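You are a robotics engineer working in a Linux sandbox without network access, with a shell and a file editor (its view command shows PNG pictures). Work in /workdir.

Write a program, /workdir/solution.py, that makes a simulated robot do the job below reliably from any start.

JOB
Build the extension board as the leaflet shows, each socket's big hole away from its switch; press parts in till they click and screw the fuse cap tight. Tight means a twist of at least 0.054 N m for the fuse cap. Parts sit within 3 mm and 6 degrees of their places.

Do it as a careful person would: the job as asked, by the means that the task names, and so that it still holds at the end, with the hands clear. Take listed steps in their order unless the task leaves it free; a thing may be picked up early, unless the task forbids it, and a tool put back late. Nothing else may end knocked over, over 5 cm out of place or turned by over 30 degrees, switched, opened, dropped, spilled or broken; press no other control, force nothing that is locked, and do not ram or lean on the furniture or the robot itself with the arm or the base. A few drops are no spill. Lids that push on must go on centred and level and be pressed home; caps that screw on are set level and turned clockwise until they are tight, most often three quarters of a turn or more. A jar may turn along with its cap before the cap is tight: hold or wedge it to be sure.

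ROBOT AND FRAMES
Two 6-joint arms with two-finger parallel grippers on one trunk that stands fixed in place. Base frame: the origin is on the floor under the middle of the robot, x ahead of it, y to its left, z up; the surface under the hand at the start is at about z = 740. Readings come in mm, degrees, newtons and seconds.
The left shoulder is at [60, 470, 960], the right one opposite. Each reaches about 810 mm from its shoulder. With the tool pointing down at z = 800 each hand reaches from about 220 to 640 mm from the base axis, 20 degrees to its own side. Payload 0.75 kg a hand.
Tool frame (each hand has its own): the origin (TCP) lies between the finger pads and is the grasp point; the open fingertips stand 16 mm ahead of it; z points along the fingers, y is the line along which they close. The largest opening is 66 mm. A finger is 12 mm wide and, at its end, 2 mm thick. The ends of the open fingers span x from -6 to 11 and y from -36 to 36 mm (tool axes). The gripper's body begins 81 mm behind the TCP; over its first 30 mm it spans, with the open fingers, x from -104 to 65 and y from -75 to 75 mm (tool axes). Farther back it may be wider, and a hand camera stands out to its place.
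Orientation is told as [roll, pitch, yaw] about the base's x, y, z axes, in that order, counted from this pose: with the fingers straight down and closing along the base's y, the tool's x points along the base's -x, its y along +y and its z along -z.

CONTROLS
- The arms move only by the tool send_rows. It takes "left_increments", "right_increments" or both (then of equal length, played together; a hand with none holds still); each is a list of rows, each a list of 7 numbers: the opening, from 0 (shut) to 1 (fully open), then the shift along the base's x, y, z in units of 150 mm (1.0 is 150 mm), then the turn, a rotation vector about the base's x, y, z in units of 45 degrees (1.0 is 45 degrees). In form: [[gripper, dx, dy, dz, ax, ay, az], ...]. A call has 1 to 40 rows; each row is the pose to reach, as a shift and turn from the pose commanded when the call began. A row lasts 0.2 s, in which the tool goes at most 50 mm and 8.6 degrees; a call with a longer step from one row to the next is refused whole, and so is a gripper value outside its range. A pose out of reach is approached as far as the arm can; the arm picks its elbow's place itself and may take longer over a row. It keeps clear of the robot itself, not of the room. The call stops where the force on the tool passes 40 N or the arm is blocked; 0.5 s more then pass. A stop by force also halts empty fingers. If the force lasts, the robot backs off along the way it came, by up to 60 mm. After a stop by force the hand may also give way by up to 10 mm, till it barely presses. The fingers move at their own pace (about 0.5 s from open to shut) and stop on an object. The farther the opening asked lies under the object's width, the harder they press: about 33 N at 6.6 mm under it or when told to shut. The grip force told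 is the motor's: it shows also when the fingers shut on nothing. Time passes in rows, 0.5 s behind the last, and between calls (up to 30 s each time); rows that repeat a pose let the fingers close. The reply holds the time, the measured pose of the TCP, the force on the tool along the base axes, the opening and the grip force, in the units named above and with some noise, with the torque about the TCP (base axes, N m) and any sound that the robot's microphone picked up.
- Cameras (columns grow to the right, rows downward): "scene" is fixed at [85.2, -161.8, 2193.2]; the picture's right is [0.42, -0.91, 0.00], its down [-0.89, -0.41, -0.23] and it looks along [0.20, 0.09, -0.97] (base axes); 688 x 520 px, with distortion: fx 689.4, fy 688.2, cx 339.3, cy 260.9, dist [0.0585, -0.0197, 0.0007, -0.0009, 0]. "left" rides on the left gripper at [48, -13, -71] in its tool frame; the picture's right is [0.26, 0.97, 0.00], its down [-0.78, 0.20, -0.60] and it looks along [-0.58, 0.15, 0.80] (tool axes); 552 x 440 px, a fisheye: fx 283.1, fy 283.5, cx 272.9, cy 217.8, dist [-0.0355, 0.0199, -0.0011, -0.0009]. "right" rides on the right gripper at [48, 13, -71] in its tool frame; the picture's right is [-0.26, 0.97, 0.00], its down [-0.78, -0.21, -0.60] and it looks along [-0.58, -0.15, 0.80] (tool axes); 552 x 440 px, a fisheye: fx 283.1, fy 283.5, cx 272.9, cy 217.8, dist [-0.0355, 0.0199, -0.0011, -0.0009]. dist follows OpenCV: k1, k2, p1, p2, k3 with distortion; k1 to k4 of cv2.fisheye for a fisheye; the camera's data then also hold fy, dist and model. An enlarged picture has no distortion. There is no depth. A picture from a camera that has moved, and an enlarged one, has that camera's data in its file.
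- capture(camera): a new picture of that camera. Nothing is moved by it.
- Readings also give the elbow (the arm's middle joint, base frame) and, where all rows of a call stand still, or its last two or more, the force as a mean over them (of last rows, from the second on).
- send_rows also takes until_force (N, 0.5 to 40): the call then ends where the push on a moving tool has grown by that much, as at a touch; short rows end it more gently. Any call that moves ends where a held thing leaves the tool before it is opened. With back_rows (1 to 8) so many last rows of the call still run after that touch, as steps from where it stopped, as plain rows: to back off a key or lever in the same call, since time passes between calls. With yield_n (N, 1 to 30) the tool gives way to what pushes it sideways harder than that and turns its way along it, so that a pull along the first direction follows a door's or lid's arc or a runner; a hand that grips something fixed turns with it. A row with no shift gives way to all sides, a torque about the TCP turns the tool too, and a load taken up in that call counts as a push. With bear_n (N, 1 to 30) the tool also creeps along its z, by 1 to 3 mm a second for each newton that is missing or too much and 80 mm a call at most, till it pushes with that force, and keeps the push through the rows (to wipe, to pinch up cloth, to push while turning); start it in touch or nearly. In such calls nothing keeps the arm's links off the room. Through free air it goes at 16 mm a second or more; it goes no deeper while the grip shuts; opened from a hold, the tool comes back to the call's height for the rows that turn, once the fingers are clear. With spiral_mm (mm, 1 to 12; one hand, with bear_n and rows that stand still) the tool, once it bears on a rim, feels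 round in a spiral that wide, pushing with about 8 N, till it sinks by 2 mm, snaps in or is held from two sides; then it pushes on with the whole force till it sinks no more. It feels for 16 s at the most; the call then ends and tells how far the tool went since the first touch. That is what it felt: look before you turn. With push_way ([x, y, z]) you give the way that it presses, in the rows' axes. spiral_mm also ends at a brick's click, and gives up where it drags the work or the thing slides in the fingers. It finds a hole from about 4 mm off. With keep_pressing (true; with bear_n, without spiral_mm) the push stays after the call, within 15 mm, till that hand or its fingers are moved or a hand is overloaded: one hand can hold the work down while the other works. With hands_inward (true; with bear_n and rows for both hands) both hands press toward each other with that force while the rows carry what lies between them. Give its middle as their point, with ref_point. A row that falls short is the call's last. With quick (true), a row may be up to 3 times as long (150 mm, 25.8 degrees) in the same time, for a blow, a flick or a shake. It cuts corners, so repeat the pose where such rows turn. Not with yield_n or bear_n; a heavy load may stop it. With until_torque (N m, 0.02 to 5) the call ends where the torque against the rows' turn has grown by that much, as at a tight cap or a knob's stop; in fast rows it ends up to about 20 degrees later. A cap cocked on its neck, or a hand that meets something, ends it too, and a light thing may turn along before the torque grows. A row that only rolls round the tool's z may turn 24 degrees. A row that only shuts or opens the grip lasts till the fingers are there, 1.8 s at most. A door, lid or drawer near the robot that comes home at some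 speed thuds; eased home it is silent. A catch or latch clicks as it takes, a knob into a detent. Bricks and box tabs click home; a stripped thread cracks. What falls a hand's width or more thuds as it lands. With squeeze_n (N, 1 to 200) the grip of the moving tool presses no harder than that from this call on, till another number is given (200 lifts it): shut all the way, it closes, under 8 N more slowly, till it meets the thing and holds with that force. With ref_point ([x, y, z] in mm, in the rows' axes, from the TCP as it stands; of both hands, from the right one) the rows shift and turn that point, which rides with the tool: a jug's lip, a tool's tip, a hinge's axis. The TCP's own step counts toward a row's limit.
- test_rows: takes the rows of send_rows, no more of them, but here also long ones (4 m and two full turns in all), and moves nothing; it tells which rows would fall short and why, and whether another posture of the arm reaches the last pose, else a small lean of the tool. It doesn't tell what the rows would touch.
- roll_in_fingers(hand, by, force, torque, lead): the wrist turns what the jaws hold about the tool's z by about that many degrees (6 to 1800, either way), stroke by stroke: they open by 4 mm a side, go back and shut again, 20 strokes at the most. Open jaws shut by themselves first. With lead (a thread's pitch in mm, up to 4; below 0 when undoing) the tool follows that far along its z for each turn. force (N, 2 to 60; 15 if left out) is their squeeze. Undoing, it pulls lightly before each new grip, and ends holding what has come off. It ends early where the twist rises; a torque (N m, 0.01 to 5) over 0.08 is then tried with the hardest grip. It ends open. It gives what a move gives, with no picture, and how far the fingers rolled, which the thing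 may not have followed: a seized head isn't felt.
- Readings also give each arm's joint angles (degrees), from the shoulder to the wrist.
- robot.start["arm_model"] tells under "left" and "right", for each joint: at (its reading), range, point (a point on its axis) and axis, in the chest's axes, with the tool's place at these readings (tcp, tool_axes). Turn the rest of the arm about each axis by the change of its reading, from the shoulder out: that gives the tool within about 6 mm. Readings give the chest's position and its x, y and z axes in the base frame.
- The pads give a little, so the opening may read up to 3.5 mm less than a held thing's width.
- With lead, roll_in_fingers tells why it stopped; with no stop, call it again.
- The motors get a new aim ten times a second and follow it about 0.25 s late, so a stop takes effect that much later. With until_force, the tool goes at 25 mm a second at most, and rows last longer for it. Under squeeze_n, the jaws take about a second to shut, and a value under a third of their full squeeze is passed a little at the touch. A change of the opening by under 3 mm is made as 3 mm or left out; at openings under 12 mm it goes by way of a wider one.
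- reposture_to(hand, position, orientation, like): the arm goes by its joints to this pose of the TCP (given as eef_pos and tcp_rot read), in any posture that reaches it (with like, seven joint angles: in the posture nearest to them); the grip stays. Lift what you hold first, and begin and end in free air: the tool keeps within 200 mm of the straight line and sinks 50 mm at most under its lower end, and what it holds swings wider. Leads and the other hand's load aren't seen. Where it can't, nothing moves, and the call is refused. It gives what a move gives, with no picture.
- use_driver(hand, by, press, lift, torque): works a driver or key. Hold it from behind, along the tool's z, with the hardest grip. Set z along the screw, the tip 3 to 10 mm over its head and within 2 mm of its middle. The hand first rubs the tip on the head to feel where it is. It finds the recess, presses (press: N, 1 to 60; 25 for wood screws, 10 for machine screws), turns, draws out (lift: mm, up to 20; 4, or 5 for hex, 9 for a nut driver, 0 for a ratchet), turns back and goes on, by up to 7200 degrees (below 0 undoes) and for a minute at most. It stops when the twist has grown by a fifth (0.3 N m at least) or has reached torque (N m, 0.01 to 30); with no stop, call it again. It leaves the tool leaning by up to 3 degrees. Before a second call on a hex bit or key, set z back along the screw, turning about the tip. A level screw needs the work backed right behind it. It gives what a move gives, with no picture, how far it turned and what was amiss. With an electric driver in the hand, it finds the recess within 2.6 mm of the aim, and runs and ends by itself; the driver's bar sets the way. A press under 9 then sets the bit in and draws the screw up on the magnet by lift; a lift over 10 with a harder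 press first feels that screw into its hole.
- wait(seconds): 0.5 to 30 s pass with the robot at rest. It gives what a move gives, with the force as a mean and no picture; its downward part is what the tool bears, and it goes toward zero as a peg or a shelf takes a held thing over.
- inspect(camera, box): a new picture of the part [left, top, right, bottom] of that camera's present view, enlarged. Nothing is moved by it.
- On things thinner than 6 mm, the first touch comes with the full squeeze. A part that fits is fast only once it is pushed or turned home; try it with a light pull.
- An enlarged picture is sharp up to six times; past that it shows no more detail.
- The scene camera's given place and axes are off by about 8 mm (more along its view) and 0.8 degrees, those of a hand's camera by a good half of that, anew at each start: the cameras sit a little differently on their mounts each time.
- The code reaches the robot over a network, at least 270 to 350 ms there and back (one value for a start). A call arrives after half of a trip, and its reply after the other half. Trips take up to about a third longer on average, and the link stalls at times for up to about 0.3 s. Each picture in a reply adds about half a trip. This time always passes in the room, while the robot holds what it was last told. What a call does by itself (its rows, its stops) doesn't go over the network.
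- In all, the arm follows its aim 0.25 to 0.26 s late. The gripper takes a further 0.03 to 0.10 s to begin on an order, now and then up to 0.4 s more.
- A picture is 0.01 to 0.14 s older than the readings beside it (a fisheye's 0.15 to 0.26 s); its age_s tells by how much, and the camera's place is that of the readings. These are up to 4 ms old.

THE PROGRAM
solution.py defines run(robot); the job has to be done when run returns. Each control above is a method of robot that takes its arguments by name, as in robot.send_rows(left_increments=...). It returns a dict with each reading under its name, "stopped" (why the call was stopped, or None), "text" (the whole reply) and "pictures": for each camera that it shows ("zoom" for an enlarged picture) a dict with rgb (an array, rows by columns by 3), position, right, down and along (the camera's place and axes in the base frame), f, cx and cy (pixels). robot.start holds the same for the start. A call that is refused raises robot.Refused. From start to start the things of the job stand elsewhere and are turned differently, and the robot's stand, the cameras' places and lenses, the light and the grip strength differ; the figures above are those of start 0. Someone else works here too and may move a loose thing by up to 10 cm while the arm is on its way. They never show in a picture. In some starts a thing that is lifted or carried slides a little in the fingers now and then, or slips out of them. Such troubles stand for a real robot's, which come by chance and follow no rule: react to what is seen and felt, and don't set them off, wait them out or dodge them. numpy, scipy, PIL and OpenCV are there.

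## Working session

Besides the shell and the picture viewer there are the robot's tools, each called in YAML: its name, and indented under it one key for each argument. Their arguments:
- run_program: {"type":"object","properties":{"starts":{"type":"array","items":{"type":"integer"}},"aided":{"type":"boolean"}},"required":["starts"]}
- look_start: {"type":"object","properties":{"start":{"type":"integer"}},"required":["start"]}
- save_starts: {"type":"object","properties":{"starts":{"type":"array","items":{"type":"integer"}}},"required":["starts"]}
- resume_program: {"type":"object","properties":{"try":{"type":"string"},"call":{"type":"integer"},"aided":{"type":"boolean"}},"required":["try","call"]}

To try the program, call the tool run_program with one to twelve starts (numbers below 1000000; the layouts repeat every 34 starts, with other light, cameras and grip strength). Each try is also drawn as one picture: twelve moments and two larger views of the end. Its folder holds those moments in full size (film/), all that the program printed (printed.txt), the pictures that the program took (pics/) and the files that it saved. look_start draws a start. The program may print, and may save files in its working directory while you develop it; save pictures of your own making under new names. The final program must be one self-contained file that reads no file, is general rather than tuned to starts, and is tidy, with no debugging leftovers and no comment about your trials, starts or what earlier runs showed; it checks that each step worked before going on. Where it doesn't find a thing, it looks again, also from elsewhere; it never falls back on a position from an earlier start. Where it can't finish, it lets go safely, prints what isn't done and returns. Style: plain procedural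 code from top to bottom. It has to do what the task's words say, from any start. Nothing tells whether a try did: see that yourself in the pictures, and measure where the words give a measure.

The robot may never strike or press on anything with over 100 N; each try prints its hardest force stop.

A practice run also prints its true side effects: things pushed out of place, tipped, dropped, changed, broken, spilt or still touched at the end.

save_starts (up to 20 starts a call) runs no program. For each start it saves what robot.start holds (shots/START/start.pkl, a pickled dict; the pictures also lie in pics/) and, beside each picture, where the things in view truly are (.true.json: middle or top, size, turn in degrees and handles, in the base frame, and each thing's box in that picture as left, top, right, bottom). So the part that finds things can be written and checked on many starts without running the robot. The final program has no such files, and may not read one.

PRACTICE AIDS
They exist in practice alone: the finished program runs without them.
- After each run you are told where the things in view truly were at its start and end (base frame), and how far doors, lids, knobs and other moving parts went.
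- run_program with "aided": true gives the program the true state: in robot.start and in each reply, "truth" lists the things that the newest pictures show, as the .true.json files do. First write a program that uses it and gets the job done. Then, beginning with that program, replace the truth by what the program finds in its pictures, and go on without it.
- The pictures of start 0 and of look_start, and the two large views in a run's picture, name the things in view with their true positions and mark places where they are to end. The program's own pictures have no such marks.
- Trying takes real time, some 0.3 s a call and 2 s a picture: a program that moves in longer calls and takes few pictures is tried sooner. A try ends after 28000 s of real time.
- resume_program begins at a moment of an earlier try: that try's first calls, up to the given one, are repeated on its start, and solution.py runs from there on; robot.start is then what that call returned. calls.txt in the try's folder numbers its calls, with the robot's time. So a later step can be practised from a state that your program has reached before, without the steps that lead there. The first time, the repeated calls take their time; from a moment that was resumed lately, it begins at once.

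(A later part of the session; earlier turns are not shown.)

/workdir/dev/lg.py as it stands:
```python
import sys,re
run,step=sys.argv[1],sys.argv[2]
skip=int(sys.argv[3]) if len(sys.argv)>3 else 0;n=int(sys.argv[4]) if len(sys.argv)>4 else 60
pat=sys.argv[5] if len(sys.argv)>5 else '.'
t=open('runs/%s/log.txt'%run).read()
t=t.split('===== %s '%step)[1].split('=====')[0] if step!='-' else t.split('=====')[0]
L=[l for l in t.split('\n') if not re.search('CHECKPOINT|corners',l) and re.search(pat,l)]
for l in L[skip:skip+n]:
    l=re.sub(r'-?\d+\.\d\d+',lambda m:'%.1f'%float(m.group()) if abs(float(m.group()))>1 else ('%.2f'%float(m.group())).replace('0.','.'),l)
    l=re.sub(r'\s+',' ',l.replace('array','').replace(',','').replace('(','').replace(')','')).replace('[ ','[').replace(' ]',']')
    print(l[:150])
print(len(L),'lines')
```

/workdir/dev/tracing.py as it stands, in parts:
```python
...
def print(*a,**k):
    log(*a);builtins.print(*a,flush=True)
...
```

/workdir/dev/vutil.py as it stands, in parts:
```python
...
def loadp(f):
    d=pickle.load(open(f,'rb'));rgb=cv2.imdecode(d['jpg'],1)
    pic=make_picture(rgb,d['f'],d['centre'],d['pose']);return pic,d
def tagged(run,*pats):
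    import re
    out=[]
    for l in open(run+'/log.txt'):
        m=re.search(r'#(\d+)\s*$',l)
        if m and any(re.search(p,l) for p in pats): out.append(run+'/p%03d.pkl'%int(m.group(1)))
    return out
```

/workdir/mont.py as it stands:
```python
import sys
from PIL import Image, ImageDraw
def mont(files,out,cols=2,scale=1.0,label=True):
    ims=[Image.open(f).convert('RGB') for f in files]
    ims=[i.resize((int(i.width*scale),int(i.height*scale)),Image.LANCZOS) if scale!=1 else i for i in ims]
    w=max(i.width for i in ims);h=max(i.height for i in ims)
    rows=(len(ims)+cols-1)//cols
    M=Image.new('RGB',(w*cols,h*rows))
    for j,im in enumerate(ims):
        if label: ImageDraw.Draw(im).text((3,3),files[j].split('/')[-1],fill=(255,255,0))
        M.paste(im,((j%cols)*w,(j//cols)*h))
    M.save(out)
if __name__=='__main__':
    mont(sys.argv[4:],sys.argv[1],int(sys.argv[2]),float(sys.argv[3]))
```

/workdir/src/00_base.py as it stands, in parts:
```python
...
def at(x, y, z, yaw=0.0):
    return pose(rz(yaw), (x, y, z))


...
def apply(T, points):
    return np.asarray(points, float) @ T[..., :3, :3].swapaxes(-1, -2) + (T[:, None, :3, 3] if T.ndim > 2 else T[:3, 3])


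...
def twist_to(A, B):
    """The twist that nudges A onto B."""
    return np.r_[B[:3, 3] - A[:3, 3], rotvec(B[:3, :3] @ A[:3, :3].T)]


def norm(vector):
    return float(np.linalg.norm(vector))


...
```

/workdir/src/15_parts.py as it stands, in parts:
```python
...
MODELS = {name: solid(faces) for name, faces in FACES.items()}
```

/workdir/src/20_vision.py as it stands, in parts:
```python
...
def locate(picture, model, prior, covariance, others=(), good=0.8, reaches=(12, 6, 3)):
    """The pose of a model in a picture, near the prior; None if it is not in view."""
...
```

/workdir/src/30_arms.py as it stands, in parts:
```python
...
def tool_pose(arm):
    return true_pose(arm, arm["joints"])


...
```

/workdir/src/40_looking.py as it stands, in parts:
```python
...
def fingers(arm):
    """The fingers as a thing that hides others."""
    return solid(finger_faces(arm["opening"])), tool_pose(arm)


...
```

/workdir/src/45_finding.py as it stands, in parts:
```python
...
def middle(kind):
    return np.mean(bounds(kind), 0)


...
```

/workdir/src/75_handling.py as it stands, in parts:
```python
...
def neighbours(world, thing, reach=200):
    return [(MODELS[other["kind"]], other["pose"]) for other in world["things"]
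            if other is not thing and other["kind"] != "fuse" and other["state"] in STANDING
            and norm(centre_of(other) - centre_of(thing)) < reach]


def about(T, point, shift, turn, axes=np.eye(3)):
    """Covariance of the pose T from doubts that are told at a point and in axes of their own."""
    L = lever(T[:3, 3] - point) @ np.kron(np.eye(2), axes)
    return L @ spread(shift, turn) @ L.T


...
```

```bash
cd /workdir && cat src/80_inserting.py
```

```text
# ---------------------------------------------------------------- putting parts in
# A part is tilted so that one corner of its foot dips into the hole, with room to spare. The corner is
# then moved against the hole's walls, and the part is righted as it goes down along them. The frame and
# the cover are guided over too short a way for that, so they are lined up closely and lowered level.

STEPS = [(name, at(20, y, 6)) for name, (y, _) in RAIL_PLACES.items()]
STEPS += [("surge guard", at(-108, 0, 6)), ("frame", at(0, 0, 29)), ("charger", at(-106, 24, 24))]
STEPS += [("socket", at(x, 24, 24)) for x in COLUMNS] + [("switch", at(x, -30, 24)) for x in COLUMNS]
STEPS += [("holder", at(-113, -30, 24)), ("lamp", at(-86, -30, 24)), ("cover", at(0, 0, 40))]
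STEPS += [("fuse", at(-113, -30, 40)), ("cap", at(-113, -30, 52))]
# Each kind's foot: its size and its tilts along x and y; the room that its corner is given; and how far
# under the rim it lies when dipped, when fully worked in and when seated. The cap goes over its neck, so
# its foot is that neck and its room lies outward.
FEET = {kind: dict(zip(("size", "tilts", "spare", "dip", "depth", "guide"), map(np.array, values)))
        for kinds, *values in (
            (RAIL_PLACES, (200, 12), (2.3, 23), (4.5, 2.8), 4.3, 8, 7),
            (["surge guard"], (24, 40), (17, 10), 2.8, 3.8, 6, 5.5),
            (["frame"], (260, 104), (0, 0), 0, 0, 4.5, 5),
            (["charger"], (18, 40), (24, 11), 2.8, 4.7, 13, 16),
            (["socket"], (36, 40), (12, 11), 2.8, 4.7, 13, 16),
            (["switch"], (18, 25), (24, 18), 2.8, 4.5, 13, 16),
            (["holder"], (14, 14), (24, 24), 2.0, 3.6, 13, 16),
            (["lamp"], (10, 10), (24, 24), 1.8, 3.0, 13, 16),
            (["cover"], (240, 93), (0, 0), 0, 0, 3.5, 12),
            (["fuse"], (6, 6), (24, 24), 1.2, 2.2, 13, 20),
            (["cap"], (13, 13), (10, 10), -1.2, 1.6, 4, 8))
        for kind in kinds}


def look_at_board(world, arm, picture, place, doubt, but=None):
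    T = world["board"]["pose"]
    others = [fingers(arm)] + ([(MODELS[arm["held"]["kind"]], held_pose(arm))] if arm["held"] else [])
    others += [(MODELS[but["kind"]], but["pose"])] if but else []
    covariance = about(T, apply(T, place[:3, 3]), (doubt, doubt, 1.0), (0.3, 0.3, doubt / 3))
    fit = locate(picture, board_model(world, but), T, covariance, others)
    trace("board", fit and round(fit["score"], 2), fit and twist_to(T @ place, fit["pose"] @ place), picture=picture, fits=[fit])
    if not fit or fit["score"] < 0.3:
        raise Setback("the board isn't where it was")
    move_board(world, fit["pose"])


def line_up(world, arm, place, doubt):
    """Finds both the held part and the board in a picture."""
    kind = arm["held"]["kind"]
    low, high = bounds(kind)
    rim = frame_points(low[0] - 45, high[0] + 45, low[1] - 45, high[1] + 45, FEET[kind]["guide"], 30)
    picture = hand_picture(world, arm, np.vstack([surroundings(kind, held_pose(arm), 6),
                                                  apply(world["board"]["pose"] @ place, rim)]))
    look_in_hand(arm, picture, [(board_model(world), world["board"]["pose"])])
    look_at_board(world, arm, picture, place, doubt)


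def hover_over(world, arm, place):
    """Lines the held part up from above its place. A long part hides too much, so it is held aside for that."""
    kind, board = arm["held"]["kind"], world["board"]["pose"]
    above = raised(board @ place @ inv(arm["in hand"]), HOVER + release_height(kind))
    if kind in LONG:
        shifts = np.array(list(itertools.product(range(-120, 121, 40), range(-120, 121, 40), (10, 40, 70))))
        tools, rim = shifted(above, shifts), frame_points(-134, 134, -56, 56, 34, 10)
        fine = (leeway(joints_for(arm, tools)) > 3) & (clearances(relief(world)[2:], tools, hand_points(arm))[0] > 20)
        merits = np.sqrt(share_in_sight(arm, tools, apply(board, rim[np.abs(rim[:, 0]) > 90])))
        merits += 2 * fine - np.linalg.norm(shifts, axis=1) / 800
        trace("aside", shifts[merits.argmax()], merits.max())
        travel(world, arm, joints_for(arm, tools[merits.argmax()] if fine.any() else above))
        line_up(world, arm, place, 4)
    travel(world, arm, joints_for(arm, above))
    if kind not in LONG:
        line_up(world, arm, place, 4)


def corners_of(kind):
    """The ways in which the foot of a part can lead: toward its corners, or all round."""
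    if kind in ROUND:
        return list(rz(np.arange(0, 360, 45))[:, :2, 0])
    return list(np.array([(1, 1), (-1, 1), (-1, -1), (1, -1)]))


def dipped(kind, corner, sideways, depth, tilt):
    """The pose, from its seat, of a tilted part whose corner lies so far beyond its place and under the rim."""
    foot = FEET[kind]
    angles, point = foot["tilts"] * corner * tilt, np.r_[corner * foot["size"] / 2, 0]
    return pose(rot((-angles[1], angles[0], 0)), point + np.r_[corner * sideways, foot["guide"] - depth]) @ pose(p=-point)


def tilted_poses(kind):
    """For each corner, the poses from its seat in which a part leans most on its way in."""
    return np.array([[dipped(kind, corner, 0, 4, tilt) for tilt in ((1, 1), (kind not in LONG, 1))]
                     for corner in corners_of(kind)])


def best_corner(world, arm, place, tried):
    """The corner with which the hand has most room, and that rather pushes the board back than away."""
    kind, seat = arm["held"]["kind"], world["board"]["pose"] @ place
    maps, corners = relief(world), corners_of(kind)
    tools = seat @ tilted_poses(kind) @ inv(arm["in hand"])
    room, tools = leeway(joints_for(arm, tools)).min(1), tools[:, 0]
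    q, final = joints_for(arm, tools), joints_for(arm, seat @ inv(arm["in hand"]))
    tips = clearances(maps[:1], tools, opened(TIP_POINTS, arm["opening"]))[0]
    points = np.vstack([opened(ROOT_POINTS, arm["opening"]), BODY_POINTS])
    body = clearances(maps[1:2], tools, points)[0]
    drift = seat[:2, :2].T @ (world["board"]["pose"] - world["home"])[:2, 3]
    eye = apply(tools, arm["camera"][None, :3, 3])[:, 0] - tools[:, :3, 3]
    costs = (np.abs(q - final).max(1) / 15 + np.maximum(8 - room, 0) * 3 + np.maximum(1 - tips, 0)
             + np.maximum(6 - body, 0) * 3 + 50 * near_stand(arm, q, points) + np.array(corners) @ (drift * FEET[kind]["spare"]) / 25
             + np.maximum(0.65 - eye[:, 2] / np.linalg.norm(eye, axis=1), 0) * 12
             + [2 * sum(np.array_equal(corner, other) for other in tried) for corner in corners])
    trace("corners", costs, room.round(), tips.round(), body.round())
    if room[costs.argmin()] < 0:
        raise Setback(f"the arm can't tilt the {kind} into its place")
    return corners[costs.argmin()]


def height_left(world, arm, place):
    """How far the highest corner of the held part's foot stands above its seat."""
    foot = level(rectangle(*FEET[arm["held"]["kind"]]["size"]), 0)
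    return apply(inv(world["board"]["pose"] @ place) @ held_pose(arm), foot)[:, 2].max()


def lower_in(world, arm, place):
    """Takes the held plate level down into its place, from where it has come to rest just above it."""
    foot = FEET[arm["held"]["kind"]]

    def tool(depth):
        return raised(world["board"]["pose"] @ place, foot["guide"] - depth) @ inv(arm["in hand"])

    glide(world, arm, tool(-9), 15)
    line_up(world, arm, place, 2)
    arrive(world, arm, tool(-3.5), apply(arm["in hand"], [(-100, 0, 0), (100, 0, 0)]), 0.7)
    trace("above", off(world, arm, place))
    sink(world, arm, tool(foot["depth"]), arm["in hand"][:3, 3])
    trace("lowered", off(world, arm, place))


def work_in(world, arm, place, corner):
    """Takes the held part from above its hole down into it, with this corner leading."""
    kind = arm["held"]["kind"]
    size, _, spare, dip, depth, guide = FEET[kind].values()
    long, fuse = kind in LONG, 13 * (kind == "cap")
    entry = -0.45 if kind in ROUND else -1

    def tool(sideways, depth, tilt):
        return world["board"]["pose"] @ place @ dipped(kind, corner, sideways * spare, depth, tilt) @ inv(arm["in hand"])

    glide(world, arm, tool(entry, -8 - fuse, 1), 15)
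    if not long:
        line_up(world, arm, place, 2)
    point = apply(arm["in hand"], np.r_[corner * size / 2, 0])
    arrive(world, arm, tool(entry, -3 - fuse, 1), np.array([point, arm["in hand"][:3, 3]]), 1.0)
    trace("above", corner, cstate(world, arm, place, corner))
    sink(world, arm, tool(entry, dip, 1), point)
    trace("dipped", cstate(world, arm, place, corner), arm["force"])
    # Stages: sideways in x and y (in spares), depth, tilt along x and y, push along x and y, and the rows that it takes.
    # The board gives way to the push, so the part keeps on moving to stay in touch with the walls.
    righted = min(depth, 2 * dip + 1)
    stages = [(entry, entry, dip, 1, 1, 0, 0, 0)]
    if long:
        stages += [(0.6, -1, dip + 0.5, 1, 1, 1, 0, 4), (0.9, -1, dip + 0.5, 0, 1, 1, 0, 4)]
    stages += [(1.0 if long else 0.7, 0.7, dip + 1, not long, 1, 1, 1, 4),
               (1.1 if long else 0.9, 1.0, (dip + 1 + righted) / 2, (not long) / 2, 0.5, 1, 1, 4),
               (1.2, 1.2, righted, 0, 0, 1, 1, 4), (0, 0, depth, 0, 0, 0, 0, 3)]
    for a, b in zip(stages, stages[1:]):
        rows = np.linspace(a, b, b[-1] + 1)[1:]
        tools = np.array([tool(row[:2], row[2], row[3:5]) for row in rows])
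        path = joints_for(arm, tools)
        pushes = (rows[:, 5:7] * corner * np.copysign(0.4, spare)) @ (world["board"]["pose"] @ place)[:3, :2].T
        follow(world, arm, path, [strain(arm, q, apply(true_pose(arm, q), point), push) for q, push in zip(path, pushes)])
        trace("stage", cstate(world, arm, place, corner), arm["force"])
        if apply(tool_pose(arm), point)[2] - apply(tools[-1], point)[2] > 4.5:
            break
    relax(world, arm)


def has_entered(world, arm, place):
    """True if the held part is seen over its seat, with all of its foot under the rim."""
    line_up(world, arm, place, 3)
    foot = FEET[arm["held"]["kind"]]
    trace("in?", round(height_left(world, arm, place), 1), off(world, arm, place))
    return (foot["guide"] - height_left(world, arm, place) > min(0.4 * min(foot["depth"], foot["guide"]), 3)
            and norm((held_pose(arm) - world["board"]["pose"] @ place)[:2, 3]) < 3.5)


def press(world, arm, point, forces):
    """Pushes down at a point, harder each time, till something clicks."""
    push, before, clicks = strain(arm, arm["target"], point, -UP), 0, arm["clicks"]
    for force in forces:
        ramp = np.r_[np.linspace(before, force, 5)[1:], force]
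        reply, before = follow(world, arm, [arm["target"]] * 5, np.outer(ramp, push), pressing=True), force
        trace("press", force, twist_to(true_pose(arm, arm["target"]), tool_pose(arm)), arm["force"])
        if arm["clicks"] > clicks or reply["stopped"]:
            break
    follow(world, arm, [arm["target"]] * 2, pressing=True)


def press_with_fingertips(world, thing, offset):
    """Presses on a part, this far along it from its middle, with the shut fingers of the better placed hand."""
    kind, arms = thing["kind"], list(world["arms"].values())
    spot = apply(thing["place"], (offset, -7 if kind in PLATES else 0, bounds(kind)[1][2]))
    maps, point = relief(world), apply(world["board"]["pose"], spot)
    tools = pose(ATTITUDES, point - ATTITUDES @ FINGERTIP)
    costs = np.array([tool_costs(arm, maps, raised(tools, 6), np.zeros(len(tools)), True) for arm in arms])
    if not np.isfinite(costs.min()):
        raise Setback(f"no hand can press on the {kind}")
    arm, T = arms[costs.min(1).argmin()], tools[costs.min(0).argmin()]
    park(world, but=arm)
    arm["grip"], clicks = 0, arm["clicks"]
    travel(world, arm, joints_for(arm, raised(T, 40)))
    picture = hand_picture(world, arm, box_corners(point - 70, point + (70, 70, 0)))
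    look_at_board(world, arm, picture, pose(p=spot), 4, thing)
    T = shifted(T, apply(world["board"]["pose"], spot) - point)
    arrive(world, arm, raised(T, 4 + thing["height"]), FINGERTIP[None], 1.2)
    glide(world, arm, T, 3)
    press(world, arm, apply(T, FINGERTIP), (8,) if kind == "fuse" else (12, 20, 27, 34, 41, 48))
    thing["clicked"] = arm["clicks"] > clicks
    arm["grip"] = 0
    rise(world, arm)
    return arm


def look_at_seat(world, arm, thing):
    """Notes how high a part that was let go stands above its seat. Outside its hole it is loose again."""
    kind, place, guide = thing["kind"], thing["place"], FEET[thing["kind"]]["guide"]
    if kind in LONG:
        sights = [world["board"]["pose"][:3, :3] @ rx(slant) @ -UP for slant in (40, -40)]
        arm = bring_camera(world, surroundings(kind, thing["pose"], 0), 230, sights) or arm
    picture = hand_picture(world, arm, surroundings(kind, thing["pose"], 35))
    look_at_board(world, arm, picture, place, 4, thing)
    others = [fingers(arm), (board_model(world, thing), world["board"]["pose"])]
    swing = min(12, 600 / np.ptp(bounds(kind), axis=0).max())
    inside, outside = (locate(picture, MODELS[kind], raised(thing["pose"], height), covariance, others, good=0.9)
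                       for height, covariance in ((1, spread((0.3, 0.3, guide / 3), (1, 1, swing / 12))),
                                                  (guide, spread((5, 5, 2), swing))))
    scores = [fit["score"] if fit else 0 for fit in (inside, outside)]
    trace("seat", kind, np.array(scores), [twist_to(np.eye(4), inv(thing["pose"]) @ fit["pose"]) for fit in (inside, outside) if fit], picture=picture, fits=[inside])
    if max(scores) < 0.45:
        thing.update(state="gone", pose=raised(thing["pose"], guide), propped=True)
        raise Setback(f"the {kind} isn't at its place")
    T = outside["pose"] if scores[1] > scores[0] + 0.1 else inside["pose"]
    thing["height"] = apply(inv(thing["pose"]) @ T, level(rectangle(*FEET[kind]["size"]), 0))[:, 2].max()
    if thing["height"] > (4 if kind in RAIL_PLACES else guide - 1):
        thing.update(state="loose", pose=T, propped=True)
        raise Setback(f"the {kind} lies outside its place")


def is_home(world, arm, thing):
    """The rails and the fuse only rest in their seats; all other parts click."""
    if thing["clicked"]:
        return True
    look_at_seat(world, arm, thing)
    return thing["kind"] in (*RAIL_PLACES, "fuse") and thing["height"] < (4 if thing["kind"] == "fuse" else 2)


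def release_height(kind):
    """How far above its seat a part is let go, where the fingers can't follow it all the way."""
    return float(FEET[kind]["guide"] - FEET[kind]["depth"] + 1.5) if kind in ("cover", "fuse", "cap") else 0.0


def insert(world, arm, place):
    """Brings the held part into its place, presses it as far as the grip allows, and lets it go."""
    thing, tried, clicks = arm["held"], [], arm["clicks"]
    kind = thing["kind"]
    park(world, but=arm)
    for attempt in range(5):
        hover_over(world, arm, place)
        slide = twist_to(inv(arm["grasp"]), arm["in hand"])
        if kind not in ("fuse", *RAIL_PLACES) and (norm(slide[3:]) > 10 or slide[2] > 3 or norm(slide[:3]) > 6):
            raise Setback(f"the {kind} has slid in the fingers")
        if not attempt: checkpoint(world, "above%d" % world["step"])
        if kind in PLATES:
            lower_in(world, arm, place)
        else:
            tried.append(best_corner(world, arm, place, tried))
            work_in(world, arm, place, tried[-1])
        if has_entered(world, arm, place):
            break
        rise(world, arm, 8 + FEET[kind]["guide"] + 13 * (kind == "cap"))
    else:
        raise Setback(f"the {kind} doesn't go in")
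    trace("TRIES", kind, attempt + 1)
    if kind == "cap":
        turn_cap(world, arm, clear_turn(world, arm, arm["target"])[1])
    elif not release_height(kind) and arm["clicks"] == clicks:
        glide(world, arm, raised(true_pose(arm, arm["target"]), -max(height_left(world, arm, place) - 1, 0)), 3)
        if arm["clicks"] == clicks:
            press(world, arm, apply(world["board"]["pose"] @ place, middle(kind)),
                  (12,) if kind in RAIL_PLACES else (12, 20, 27))
    let_go(world, arm, 9 if kind == "cap" else 2.5)
    thing.update(state="seated", place=place, pose=world["board"]["pose"] @ place, height=0.0,
                 clicked=arm["clicks"] > clicks)
    rise(world, arm)
    return thing
```

```bash
cd /workdir && python3 dev/lg.py 064_start98 4 0 75 'plan|Setback|shut|look|put down'; grep -n "Setback" runs/064_start98/log.txt | head -20
```

```text
[310] plan frame left True 0.3 20.5 30 [681.2 417.6 740.] [450.6 49.1 770.1] tilts [10 10] 
[313] look frame .72 [-101.0 6.8 1.9 .27 -.13 -.41] #82
[313] plan frame left True 0.0 20.5 30 [580.1 424.3 742.0] [450.6 49.1 770.1] tilts [0 1] 
[318] look frame .72 [103.7 -6.7 .16 -.08 -.01 .12] #83
[318] plan frame left True 0.3 20.5 30 [683.9 417.6 742.1] [450.6 49.1 770.1] tilts [10 10] 
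[321] look frame 0.7 [-51.6 2.9 .42 -.01 .13 -.06] #84
[321] plan frame left True 0.0 20.5 30 [632.2 420.5 742.5] [450.6 49.1 770.1] tilts [0 1] 
[326] look frame 0.7 [51.4 -3.3 -.18 -.06 -.07 -.01] #85
[326] plan frame left True 0.3 20.5 30 [683.6 417.2 742.4] [450.6 49.1 770.1] tilts [10 10] 
[329] look frame .68 [-51.4 3.5 -.03 .18 .07 .04] #86
[329] plan frame left True 0.0 20.5 30 [632.2 420.7 742.3] [450.6 49.1 770.1] tilts [0 1] 
[334] look frame 0.7 [51.7 -3.5 .39 .04 -.12 -.05] #87
[334] plan frame left True 0.3 20.5 30 [683.9 417.2 742.7] [450.6 49.1 770.1] tilts [10 10] 
[337] look frame 0.7 [-103.6 6.8 -.22 -.22 .15 0.] #88
[337] plan frame left True 0.0 20.5 30 [580.3 424.0 742.5] [450.6 49.1 770.1] tilts [0 1] 
[342] look frame .68 [103.8 -6.4 -.33 .32 -.19 .07] #89
Setback: the frame doesn't come into a good grip.
[355] look frame .75 [-.05 .11 .29 -.31 .27 -.06] #90
[355] plan frame left True 0.4 20.5 30 [684.0 417.7 742.5] [450.6 49.1 770.1] tilts [10 10] 
[358] look frame .72 [-51.8 3.0 -.07 0.4 -.08 .08] #91
[358] plan frame left True 0.0 20.5 30 [632.2 420.7 742.4] [450.6 49.1 770.1] tilts [1 1] 
[363] look frame .64 [51.1 -3.3 -.11 -0.1 -.22 -.06] #92
[363] plan frame left True 0.3 20.5 30 [683.3 417.4 742.3] [450.6 49.1 770.1] tilts [10 10] 
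[366] look frame .69 [-50.9 3.5 -.15 -.27 0.1 -.07] #93
[366] plan frame left True 0.0 20.5 30 [632.4 420.9 742.1] [450.6 49.1 770.1] tilts [0 1] 
[371] look frame .72 [51.5 -3.4 .22 .09 -.03 .06] #94
[371] plan frame left True 0.3 20.5 30 [683.8 417.4 742.4] [450.6 49.1 770.1] tilts [10 10] 
[374] look frame .69 [.26 -.22 .22 -.08 -.03 .02] #95
[378] shut 19.9 20.5 [-.29 1.1 -.23 -.09 0.1 .32] [-1.1 0.5 3.9] 
Setback: the frame has slipped out of the fingers.
[393] look frame .71 [3.0 .23 2.7 .02 -0. -.45] #97
[393] plan frame left True 0.4 20.5 30 [684.6 419.1 742.7] [450.6 49.1 770.1] tilts [10 10] 
[396] look frame .73 [-52.1 2.7 -.34 .36 .09 0.1] #98
[396] plan frame left True 0.0 20.5 30 [632.5 421.8 742.3] [450.6 49.1 770.1] tilts [0 1] 
[401] look frame .72 [51.9 -3. .28 -.24 -0.2 -.04] #99
[401] plan frame left True 0.4 20.5 30 [684.4 418.8 742.6] [450.6 49.1 770.1] tilts [10 10] 
[404] look frame 0.7 [-51.4 3.4 -0.7 .25 -.05 -.09] #100
[404] plan frame left True 0.0 20.5 30 [633.0 422.2 741.9] [450.6 49.1 770.1] tilts [0 1] 
[409] look frame 0.7 [51.3 -3.4 .57 -.08 -.01 0.1] #101
[409] plan frame left True 0.4 20.5 30 [684.3 418.8 742.5] [450.6 49.1 770.1] tilts [10 10] 
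[412] look frame 0.7 [-51.2 3.2 .17 0. .17 -.04] #102
[412] plan frame left True 0.0 20.5 30 [633.1 421.9 742.6] [450.6 49.1 770.1] tilts [0 1] 
[417] look frame .69 [51.4 -2.7 -.31 -.05 -.16 .05] #103
[417] plan frame left True 0.4 20.5 30 [684.5 419.2 742.3] [450.6 49.1 770.1] tilts [10 10] 
[420] look frame .69 [-51.4 2.6 .01 .01 .12 -.09] #104
[420] plan frame left True 0.0 20.5 30 [633.1 421.8 742.4] [450.6 49.1 770.1] tilts [0 1] 
[425] look frame .68 [51.3 -3.0 .18 -.02 -.08 .05] #105
Setback: the frame doesn't come into a good grip.
[438] look frame .75 [-.02 0.4 -.14 -.35 -.11 -.02] #106
[438] plan frame left True 0.3 20.5 30 [684.4 419.2 742.4] [450.6 49.1 770.1] tilts [10 10] 
[441] look frame .71 [-51.7 2.7 .04 .38 .22 .03] #107
[441] plan frame left True 0.0 20.5 30 [632.7 421.9 742.4] [450.6 49.1 770.1] tilts [0 1] 
[446] look frame .66 [51.6 -3.1 -.09 .05 -.12 .03] #108
[446] plan frame left True 0.4 20.5 30 [684.4 418.8 742.3] [450.6 49.1 770.1] tilts [10 10] 
[449] look frame 0.7 [-51.2 3.2 -.04 -.05 .15 -.06] #109
[449] plan frame left True 0.0 20.5 30 [633.1 422.0 742.3] [450.6 49.1 770.1] tilts [0 1] 
[454] look frame .68 [50.3 -3.0 .05 -.04 -.15 .05] #110
[454] plan frame left True 0.3 20.5 30 [683.4 419. 742.4] [450.6 49.1 770.1] tilts [10 10] 
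[457] look frame .72 [-50.6 2.8 .14 .05 .07 -.02] #111
[457] plan frame left True 0.0 20.5 30 [632.8 421.8 742.5] [450.6 49.1 770.1] tilts [0 1] 
[462] look frame .68 [51.6 -2.8 0.4 -.04 -.07 .03] #112
[462] plan frame left True 0.4 20.5 30 [684.4 419.1 742.9] [450.6 49.1 770.1] tilts [10 10] 
[465] look frame .71 [-51.5 2.9 -.52 .05 .08 -.04] #113
[465] plan frame left True 0.0 20.5 30 [632.9 421.9 742.4] [450.6 49.1 770.1] tilts [0 1] 
[470] look frame .68 [51.3 -3.2 .13 -.02 -.09 -.02] #114
Setback: the frame doesn't come into a good grip.
[483] look frame .75 [.33 0.5 .14 -.32 .18 .04] #115
[483] plan frame left True 0.4 20.5 30 [684.5 419.3 742.6] [450.6 49.1 770.1] tilts [10 10] 
[486] look frame .69 [-103.5 5.9 -.51 .54 -.11 -0.] #116
[486] plan frame left True 0.0 20.5 30 [581.0 425.2 742.1] [450.6 49.1 770.1] tilts [1 1] 
[491] look frame .72 [103.5 -6.2 .18 -.32 -.11 .08] #117
[491] plan frame left True 0.4 20.5 30 [684.5 418.9 742.3] [450.6 49.1 770.1] tilts [10 10] 
[494] look frame .71 [-103.7 5.9 .15 .05 .28 -.03] #118
[494] plan frame left True 0.0 20.5 30 [580.8 424.9 742.5] [450.6 49.1 770.1] tilts [0 1] 
[499] look frame .67 [103.5 -5.8 -.22 -.15 -0.3 .01] #119
106 lines
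221:Setback: the frame doesn't come into a good grip.
236:Setback: the frame has slipped out of the fingers.
255:Setback: the frame doesn't come into a good grip.
273:Setback: the frame doesn't come into a good grip.
291:Setback: the frame doesn't come into a good grip.
309:Setback: the frame doesn't come into a good grip.
373:Setback: the socket has slid in the fingers.
375:Setback: the socket has slipped out of the fingers.
499:Setback: the arm can't tilt the switch into its place.
597:Setback: the switch isn't where it was.
636:Setback: the holder isn't where it was.
```

View /workdir/runs/064_start98/film.png

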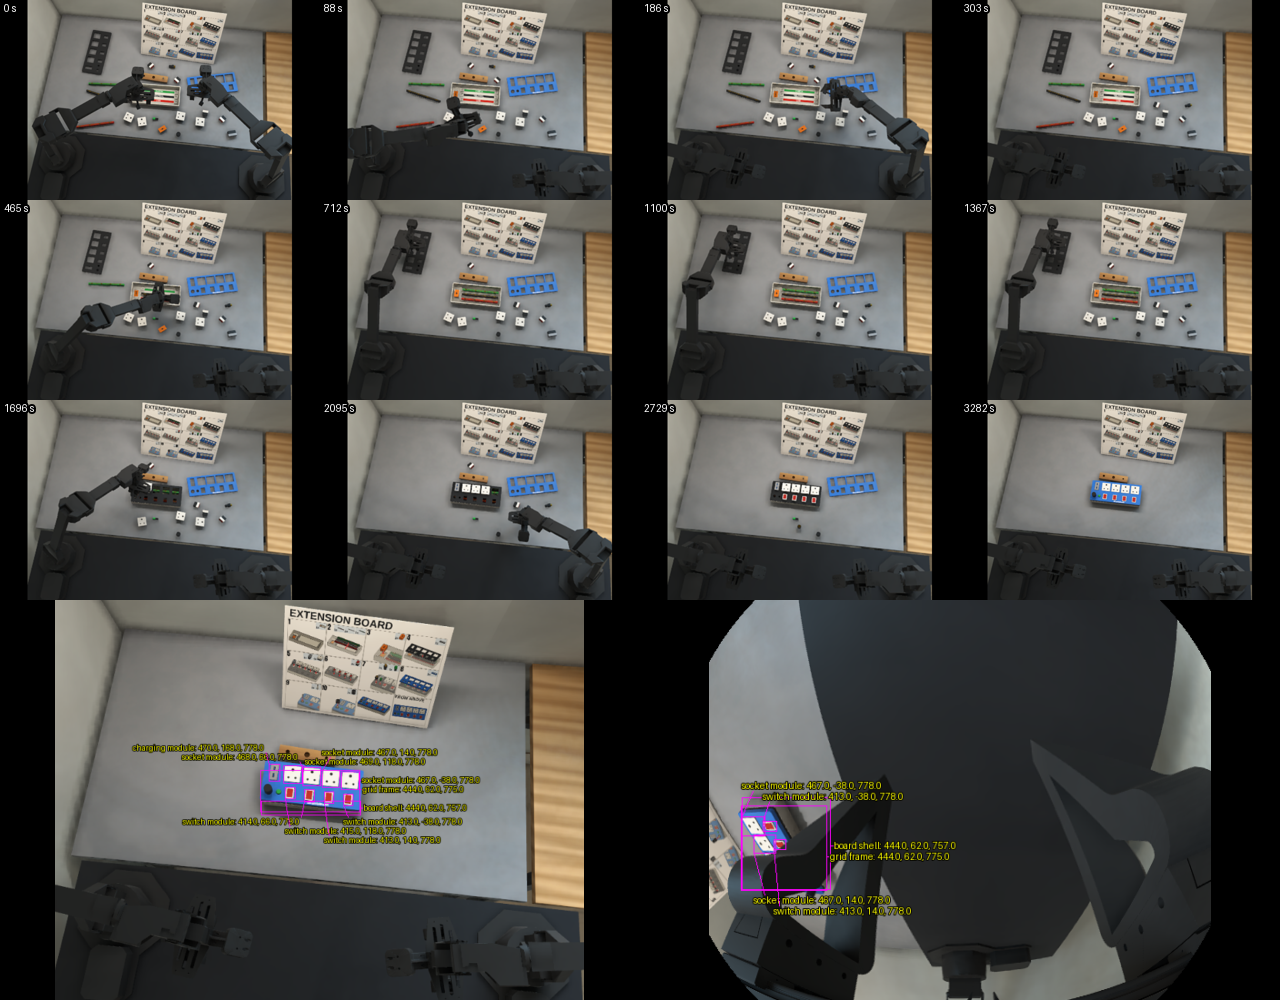

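```bash
cd /workdir && python3 mont.py v/m.png 2 0.6 runs/064_start98/o082.jpg runs/064_start98/o083.jpg runs/064_start98/o084.jpg runs/064_start98/o090.jpg; cat dev/vutil.py | head -80; cat dev/tracing.py
```

```text
import json,sys,pickle,time
from PIL import Image
import os,glob
for f in sorted(glob.glob('/workdir/src/[0-9]*.py')):
    exec(compile(open(f).read(),f,'exec'))
np.set_printoptions(precision=2,suppress=True,linewidth=200)
def mkpic(p):
    rgb=p['rgb']
    return {'rgb':rgb,'f':p['f'],'centre':np.array([p['cx'],p['cy']])-0.5,'smooth':cv2.GaussianBlur(rgb.astype(np.float32),(0,0),1.0),
      'pose':pose(Rotation.from_matrix(np.array([p['right'],p['down'],p['along']]).T).as_matrix(),p['position'])}
def loadpic(f):
    p=json.load(open(f[:-4]+'.json'));p['rgb']=np.array(Image.open(f).convert('RGB'));return mkpic(p)
def overlay(pic,fits,gamma=.7):
    im=(255*(pic['rgb']/255.)**gamma).astype(np.uint8)
    for r in fits:
        if r is None: continue
        px=project(pic,apply(r['pose'],r['edges']['points']))[0]
        for (u,v),m in zip(px,r['matched']):
            cv2.circle(im,(int(round(u)),int(round(v))),1,(0,255,0) if m>.5 else (255,0,255),-1)
    return im
def wire(pic,things,gamma=.7,im=None,col=(255,255,0)):
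    if im is None: im=(255*(pic['rgb']/255.)**gamma).astype(np.uint8)
    h,w=im.shape[:2]
    n,f,c,o,s=draw(pic,things,(0,0,w,h));s=s[f]
    e=np.zeros((h,w),bool);e[:,:-1]|=s[:,1:]!=s[:,:-1];e[:-1]|=s[1:]!=s[:-1]
    im[e]=col;return im
def rectify(pic,T,z,ra,rb,s,grid=10,gamma=.7):
    A,B=np.meshgrid(np.arange(ra[0],ra[1],1/s),np.arange(rb[1],rb[0],-1/s))
    uv=project(pic,apply(T,np.stack([A,B,np.full(A.shape,z)],-1)))[0].astype(np.float32)
    im=cv2.remap(pic['rgb'],uv[...,0],uv[...,1],cv2.INTER_CUBIC)
    im=(255*(im/255.)**gamma).astype(np.uint8)
    if grid:
        ov=im.copy()
        for x in range(int(np.ceil(ra[0]/grid))*grid,ra[1],grid):
            cv2.line(ov,(int((x-ra[0])*s),0),(int((x-ra[0])*s),9999),(0,255,255),1);cv2.putText(im,str(x),(int((x-ra[0])*s),10),0,.3,(255,255,0))
        for y in range(int(np.ceil(rb[0]/grid))*grid,rb[1],grid):
            cv2.line(ov,(0,int((rb[1]-y)*s)),(9999,int((rb[1]-y)*s)),(0,255,255),1);cv2.putText(im,str(y),(0,int((rb[1]-y)*s)),0,.3,(255,255,0))
        im=cv2.addWeighted(im,.75,ov,.25,0)
    return im
def grid(ims,cols,out,scale=1):
    h=max(i.shape[0] for i in ims);w=max(i.shape[1] for i in ims);rows=(len(ims)+cols-1)//cols
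    M=np.zeros((h*rows,w*cols,3),np.uint8)
    for j,i in enumerate(ims): M[j//cols*h:j//cols*h+i.shape[0],j%cols*w:j%cols*w+i.shape[1]]=i
    if scale!=1: M=cv2.resize(M,None,fx=scale,fy=scale,interpolation=cv2.INTER_AREA)
    Image.fromarray(M).save(out)
TUNE={}
def trace(*a,**k): print(*a)
def fake_world(n):
    st=pickle.load(open(f'/workdir/shots/{n%34}/start.pkl','rb'))
    w={'arms':{h:new_arm(st,h) for h in HANDS},'moves':0};take_readings(w,st);return w
def load_world(f):
    w=pickle.load(open(f,'rb'));w['table']=np.unpackbits(w['table']).reshape(MAP_SIZE)>0;w['room']=room_heights(w);return w
def loadp(f):
    d=pickle.load(open(f,'rb'));rgb=cv2.imdecode(d['jpg'],1)
    pic=make_picture(rgb,d['f'],d['centre'],d['pose']);return pic,d
def tagged(run,*pats):
    import re
    out=[]
    for l in open(run+'/log.txt'):
        m=re.search(r'#(\d+)\s*$',l)
        if m and any(re.search(p,l) for p in pats): out.append(run+'/p%03d.pkl'%int(m.group(1)))
    return out
import pickle,time,os,sys
from PIL import Image
np.set_printoptions(precision=2,suppress=True,linewidth=220)
TRACE={'n':0,'world':None}
import builtins
def log(*a,**k):
    with open('log.txt','a') as f: builtins.print(*a,file=f)
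def print(*a,**k):
    log(*a);builtins.print(*a,flush=True)
def trace(*a,picture=None,fits=()):
    tag=''
    if picture is not None:
        TRACE['n']+=1;tag='#%d'%TRACE['n']
        im=(255*(picture['rgb']/255.)**.7).astype(np.uint8)
        for r in fits:
            if r is None: continue
            px=project(picture,apply(r['pose'],r['edges']['points']))[0]
            for (u,v),m in zip(px,r['matched']):
                cv2.circle(im,(int(round(u)),int(round(v))),1,(0,255,0) if m>.5 else (255,0,255),-1)
        Image.fromarray(im).save('o%03d.jpg'%TRACE['n'],quality=88)
        pickle.dump({'jpg':cv2.imencode('.jpg',picture['rgb'],[1,96])[1],**{k:v for k,v in picture.items() if k not in('rgb','smooth')},
           'fits':[r and r['pose'] for r in fits],'tag':a[:2],'arms':{h:{k:v for k,v in arm.items() if k!='lens'} for h,arm in TRACE['world']['arms'].items()},
           'things':TRACE['world']['things']},open('p%03d.pkl'%TRACE['n'],'wb'))
    log('[%d]'%TRACE['world']['robot'].calls,*[str(x).replace('np.float64','') for x in a],tag,flush=True)
KNOWN=('time_s','eef_pos','tcp_rot','wrist_force','mean force','moment','opening','gripper_force','joint angles','elbow','chest position','chest axes','stops so far')
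class Counted:
    def __init__(s,robot,calls=0): s.r=robot;s.calls=calls;s.start=robot.start;s.Refused=robot.Refused;s.last=robot.start
    def __getattr__(s,name):
        def f(**k):
            r=getattr(s.r,name)(**k);s.calls+=1;s.last=r
            extra=[l for l in r['text'].split('\n') if l.split(':')[0].replace('left_','').replace('right_','') not in KNOWN and 'joints allow' not in l and name!='inspect']
            if extra: log('[%d] ROBOT'%s.calls,name,' | '.join(extra)[:400])
            return r
        return f
def checkpoint(world,name):
    pickle.dump({**{k:v for k,v in world.items() if k not in('robot','room','table')},'table':np.packbits(world['table']),'calls':world['robot'].calls,'start':{'pictures':{'scene':world['robot'].start['pictures']['scene']}}},open('ck_%s.pkl'%name,'wb'))
    log('CHECKPOINT',name,world['robot'].calls)
def restore(robot,f):
    w=pickle.load(open(f,'rb'));w['robot']=Counted(robot,w['calls']);w['robot'].start=w['start'];TRACE['world']=w
    w['table']=np.unpackbits(w['table']).reshape(MAP_SIZE)>0;w['room']=room_heights(w);take_readings(w,robot.start);return w
TUNE={}
```

View /workdir/v/m.png

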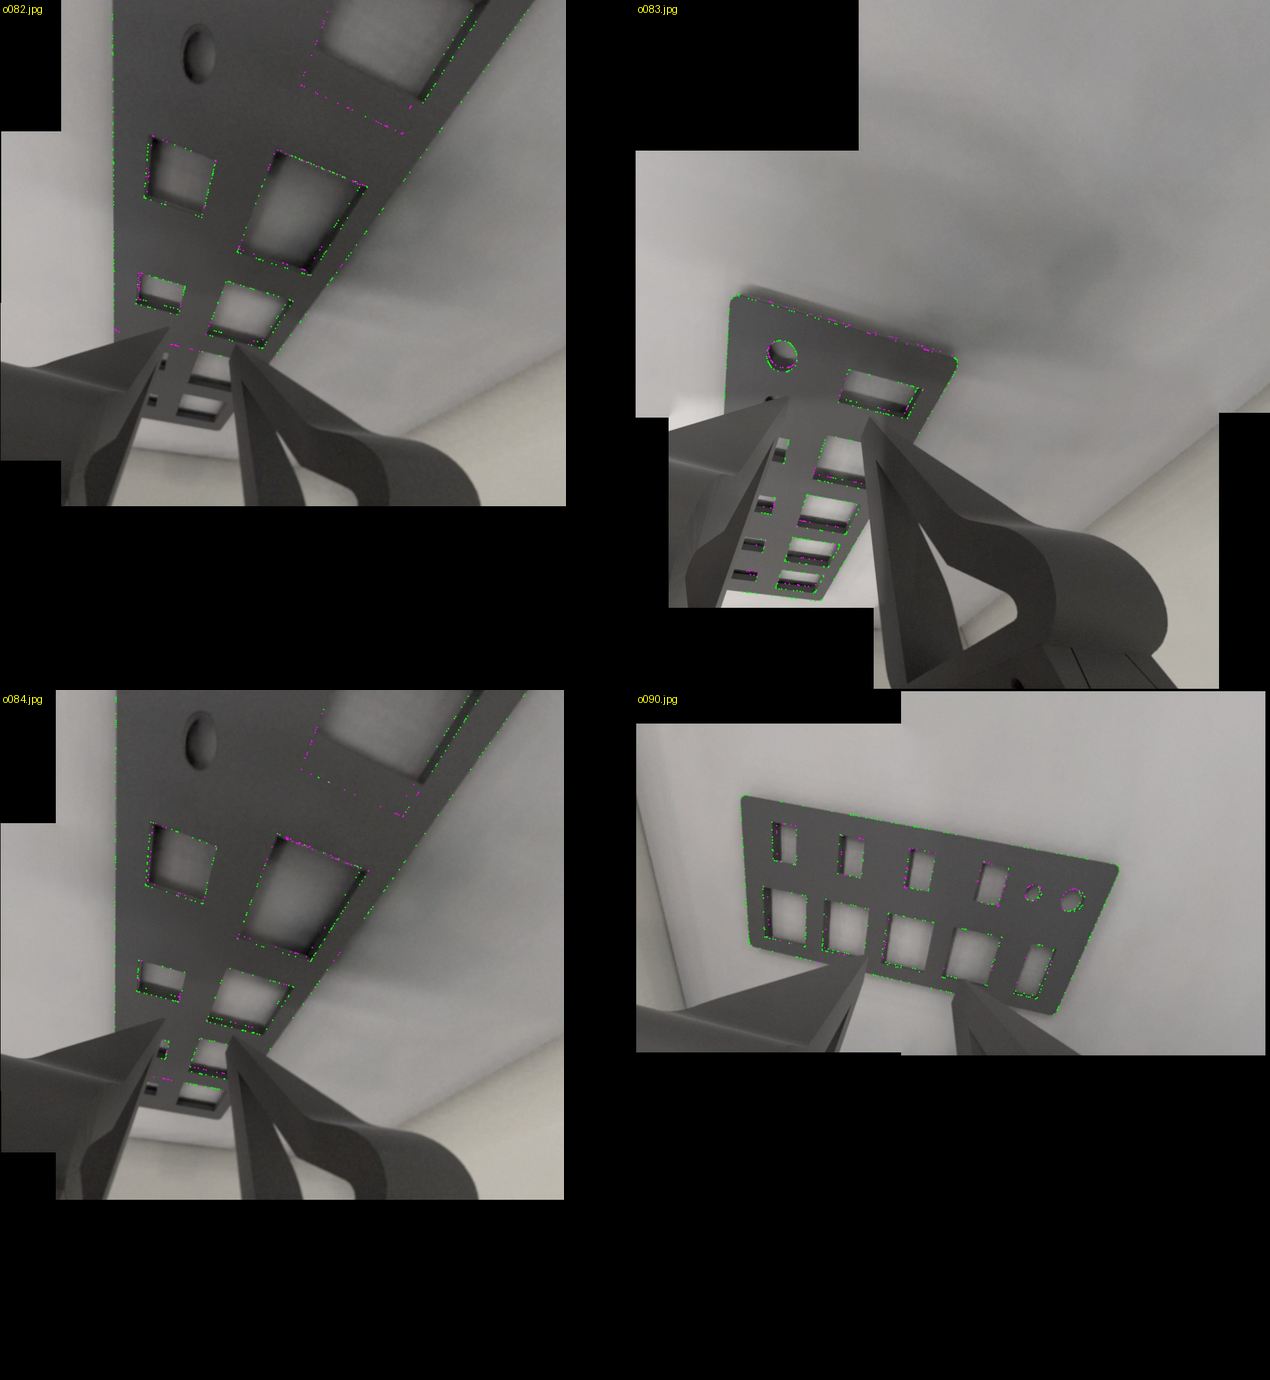

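```bash
cd /workdir && cat > dev/t_alias.py <<'E'
exec(open('/workdir/dev/vutil.py').read())
import sys
runs=sys.argv[1:]
for run in runs:
  fs=tagged('runs/'+run,'look frame','look cover')
  if len(fs)>6: fs=fs[:5]+fs[8:10]
  for f in fs:
    pic,d=loadp(f);kind=d['tag'][1]
    th=[t for t in d['things'] if t['kind']==kind][0]
    hand=min(d['arms'],key=lambda h:norm(tool_pose(d['arms'][h])[:3,3]-pic['pose'][:3,3]));arm=d['arms'][hand]
    others=[fingers(arm),*neighbours({'things':d['things']},th)]
    T=th['pose'];sw=min(7,360/268)
    def one(g,doubt): return locate(pic,MODELS[kind],g,about(g,apply(g,middle(kind)),(doubt,doubt,1.5),(.6,.6,sw)),others)
    fit=one(T,6)
    out=[]
    for x in (-104,-52,52,104):
        o=one(fit['pose']@at(x,0,0),4);out.append('%d:%.2f'%(x,o['score'] if o else 0))
    print(run,f[-8:-4],kind,'near %.2f'%fit['score'],twist_to(T,fit['pose'])[:3].round(),*out,flush=True)
E
(python3 dev/t_alias.py 064_start98 064_start35 064_start36 064_start37 062_start61 062_start67 062_start41 > v/a1.txt &) ; python3 dev/t_alias.py 064_start97 064_start38 064_start39 064_start42 062_start50 062_start40 062_start57 062_start63 062_start64 > v/a2.txt; sleep 5; cat v/a1.txt v/a2.txt
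```

```text
064_start98 p082 frame near 0.63 [ 3. -0.  2.] -104:0.67 -52:0.70 52:0.47 104:0.40
064_start98 p083 frame near 0.24 [-0.  0.  0.] -104:0.18 -52:0.16 52:0.36 104:0.70
064_start98 p084 frame near 0.65 [ 0. -1.  0.] -104:0.66 -52:0.65 52:0.52 104:0.40
064_start98 p085 frame near 0.43 [-0.  0. -0.] -104:0.34 -52:0.40 52:0.67 104:0.45
064_start98 p086 frame near 0.62 [ 1. -0.  0.] -104:0.67 -52:0.64 52:0.49 104:0.38
064_start98 p090 frame near 0.76 [-0.  0.  0.] -104:0.30 -52:0.42 52:0.46 104:0.38
064_start98 p091 frame near 0.68 [-0. -1.  0.] -104:0.67 -52:0.69 52:0.52 104:0.37
064_start35 p056 frame near 0.67 [-1. -2.  0.] -104:0.67 -52:0.66 52:0.42 104:0.33
064_start35 p186 cover near 0.88 [-1.  4. -0.] -104:0.31 -52:0.48 52:0.60 104:0.57
064_start36 p061 frame near 0.69 [ 2.  7. -0.] -104:0.69 -52:0.65 52:0.48 104:0.37
064_start36 p181 cover near 0.89 [ 1. -2.  1.] -104:0.48 -52:0.65 52:0.76 104:0.68
064_start36 p184 cover near 0.80 [-3.  1.  1.] -104:0.67 -52:0.72 52:0.50 104:0.45
064_start37 p064 frame near 0.74 [-0.  1.  0.] -104:0.65 -52:0.66 52:0.49 104:0.37
064_start37 p193 cover near 0.87 [-0. -0.  1.] -104:0.78 -52:0.80 52:0.50 104:0.34
064_start37 p196 cover near 0.84 [-2.  1.  1.] -104:0.58 -52:0.61 52:0.50 104:0.38
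062_start61 p062 frame near 0.68 [ 2.  0. -1.] -104:0.58 -52:0.62 52:0.41 104:0.29
062_start61 p176 cover near 0.87 [-2. -0.  1.] -104:0.85 -52:0.83 52:0.50 104:0.41
062_start61 p178 cover near 0.15 [-10.   3.  -0.] -104:0.19 -52:0.11 52:0.14 104:0.11
062_start61 p179 cover near 0.91 [-0. -0. -0.] -104:0.84 -52:0.89 52:0.55 104:0.41
062_start61 p182 cover near 0.78 [-1. -0.  1.] -104:0.59 -52:0.61 52:0.46 104:0.39
062_start67 p065 frame near 0.76 [-3. -6.  1.] -104:0.68 -52:0.71 52:0.51 104:0.33
062_start67 p200 cover near 0.85 [ 2.  5. -0.] -104:0.79 -52:0.79 52:0.51 104:0.34
062_start41 p061 frame near 0.69 [-1. -1.  0.] -104:0.63 -52:0.67 52:0.41 104:0.31
062_start41 p195 cover near 0.83 [0. 2. 1.] -104:0.75 -52:0.77 52:0.50 104:0.37
064_start97 p068 frame near 0.77 [-4. -1.  2.] -104:0.47 -52:0.56 52:0.67 104:0.61
064_start97 p194 cover near 0.83 [2. 4. 1.] -104:0.82 -52:0.85 52:0.48 104:0.37
064_start97 p197 cover near 0.81 [-2. -1.  0.] -104:0.64 -52:0.68 52:0.48 104:0.40
064_start38 p060 frame near 0.74 [-3. -4.  0.] -104:0.66 -52:0.64 52:0.45 104:0.37
064_start38 p201 cover near 0.92 [-2.  5.  1.] -104:0.54 -52:0.64 52:0.70 104:0.63
064_start38 p204 cover near 0.82 [ 0. -2. -0.] -104:0.63 -52:0.65 52:0.51 104:0.36
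064_start39 p076 frame near 0.71 [-0.  3.  0.] -104:0.68 -52:0.68 52:0.51 104:0.37
064_start39 p211 cover near 0.90 [ 1. -4.  0.] -104:0.55 -52:0.60 52:0.65 104:0.56
064_start39 p214 cover near 0.83 [ 0. -1.  1.] -104:0.72 -52:0.77 52:0.54 104:0.40
064_start42 p023 frame near 0.32 [-1. -1.  0.] -104:0.14 -52:0.28 52:0.63 104:0.51
064_start42 p087 frame near 0.75 [ 0. -0.  0.] -104:0.71 -52:0.70 52:0.47 104:0.37
064_start42 p224 cover near 0.82 [-1. -0.  2.] -104:0.46 -52:0.62 52:0.65 104:0.62
064_start42 p227 cover near 0.80 [-0.  2.  0.] -104:0.67 -52:0.69 52:0.50 104:0.44
062_start50 p086 frame near 0.66 [1. 1. 0.] -104:0.63 -52:0.64 52:0.49 104:0.37
062_start50 p218 cover near 0.65 [1. 0. 1.] -104:0.49 -52:0.52 52:0.40 104:0.31
062_start50 p221 cover near 0.80 [-2.  1. -0.] -104:0.55 -52:0.59 52:0.52 104:0.41
062_start40 p090 frame near 0.68 [-5. -7. -1.] -104:0.65 -52:0.65 52:0.51 104:0.42
062_start40 p210 cover near 0.87 [3. 2. 0.] -104:0.82 -52:0.86 52:0.51 104:0.42
062_start40 p213 cover near 0.82 [-3.  2.  0.] -104:0.69 -52:0.74 52:0.48 104:0.40
062_start57 p060 frame near 0.66 [-1. -2.  0.] -104:0.56 -52:0.58 52:0.45 104:0.35
062_start57 p207 cover near 0.84 [ 0. -0.  1.] -104:0.56 -52:0.58 52:0.51 104:0.37
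062_start63 p065 frame near 0.79 [ 2.  3. -0.] -104:0.41 -52:0.59 52:0.69 104:0.62
062_start63 p207 cover near 0.82 [ 0. -2. -0.] -104:0.78 -52:0.81 52:0.51 104:0.38
062_start63 p210 cover near 0.81 [-1. -1.  0.] -104:0.68 -52:0.70 52:0.49 104:0.40
062_start63 p221 cover near 0.91 [-1. -1.  0.] -104:0.35 -52:0.55 52:0.65 104:0.54
062_start63 p222 cover near 0.85 [-1. -0. -0.] -104:0.67 -52:0.71 52:0.52 104:0.43
062_start64 p079 frame near 0.68 [3. 3. 1.] -104:0.67 -52:0.67 52:0.48 104:0.40
```

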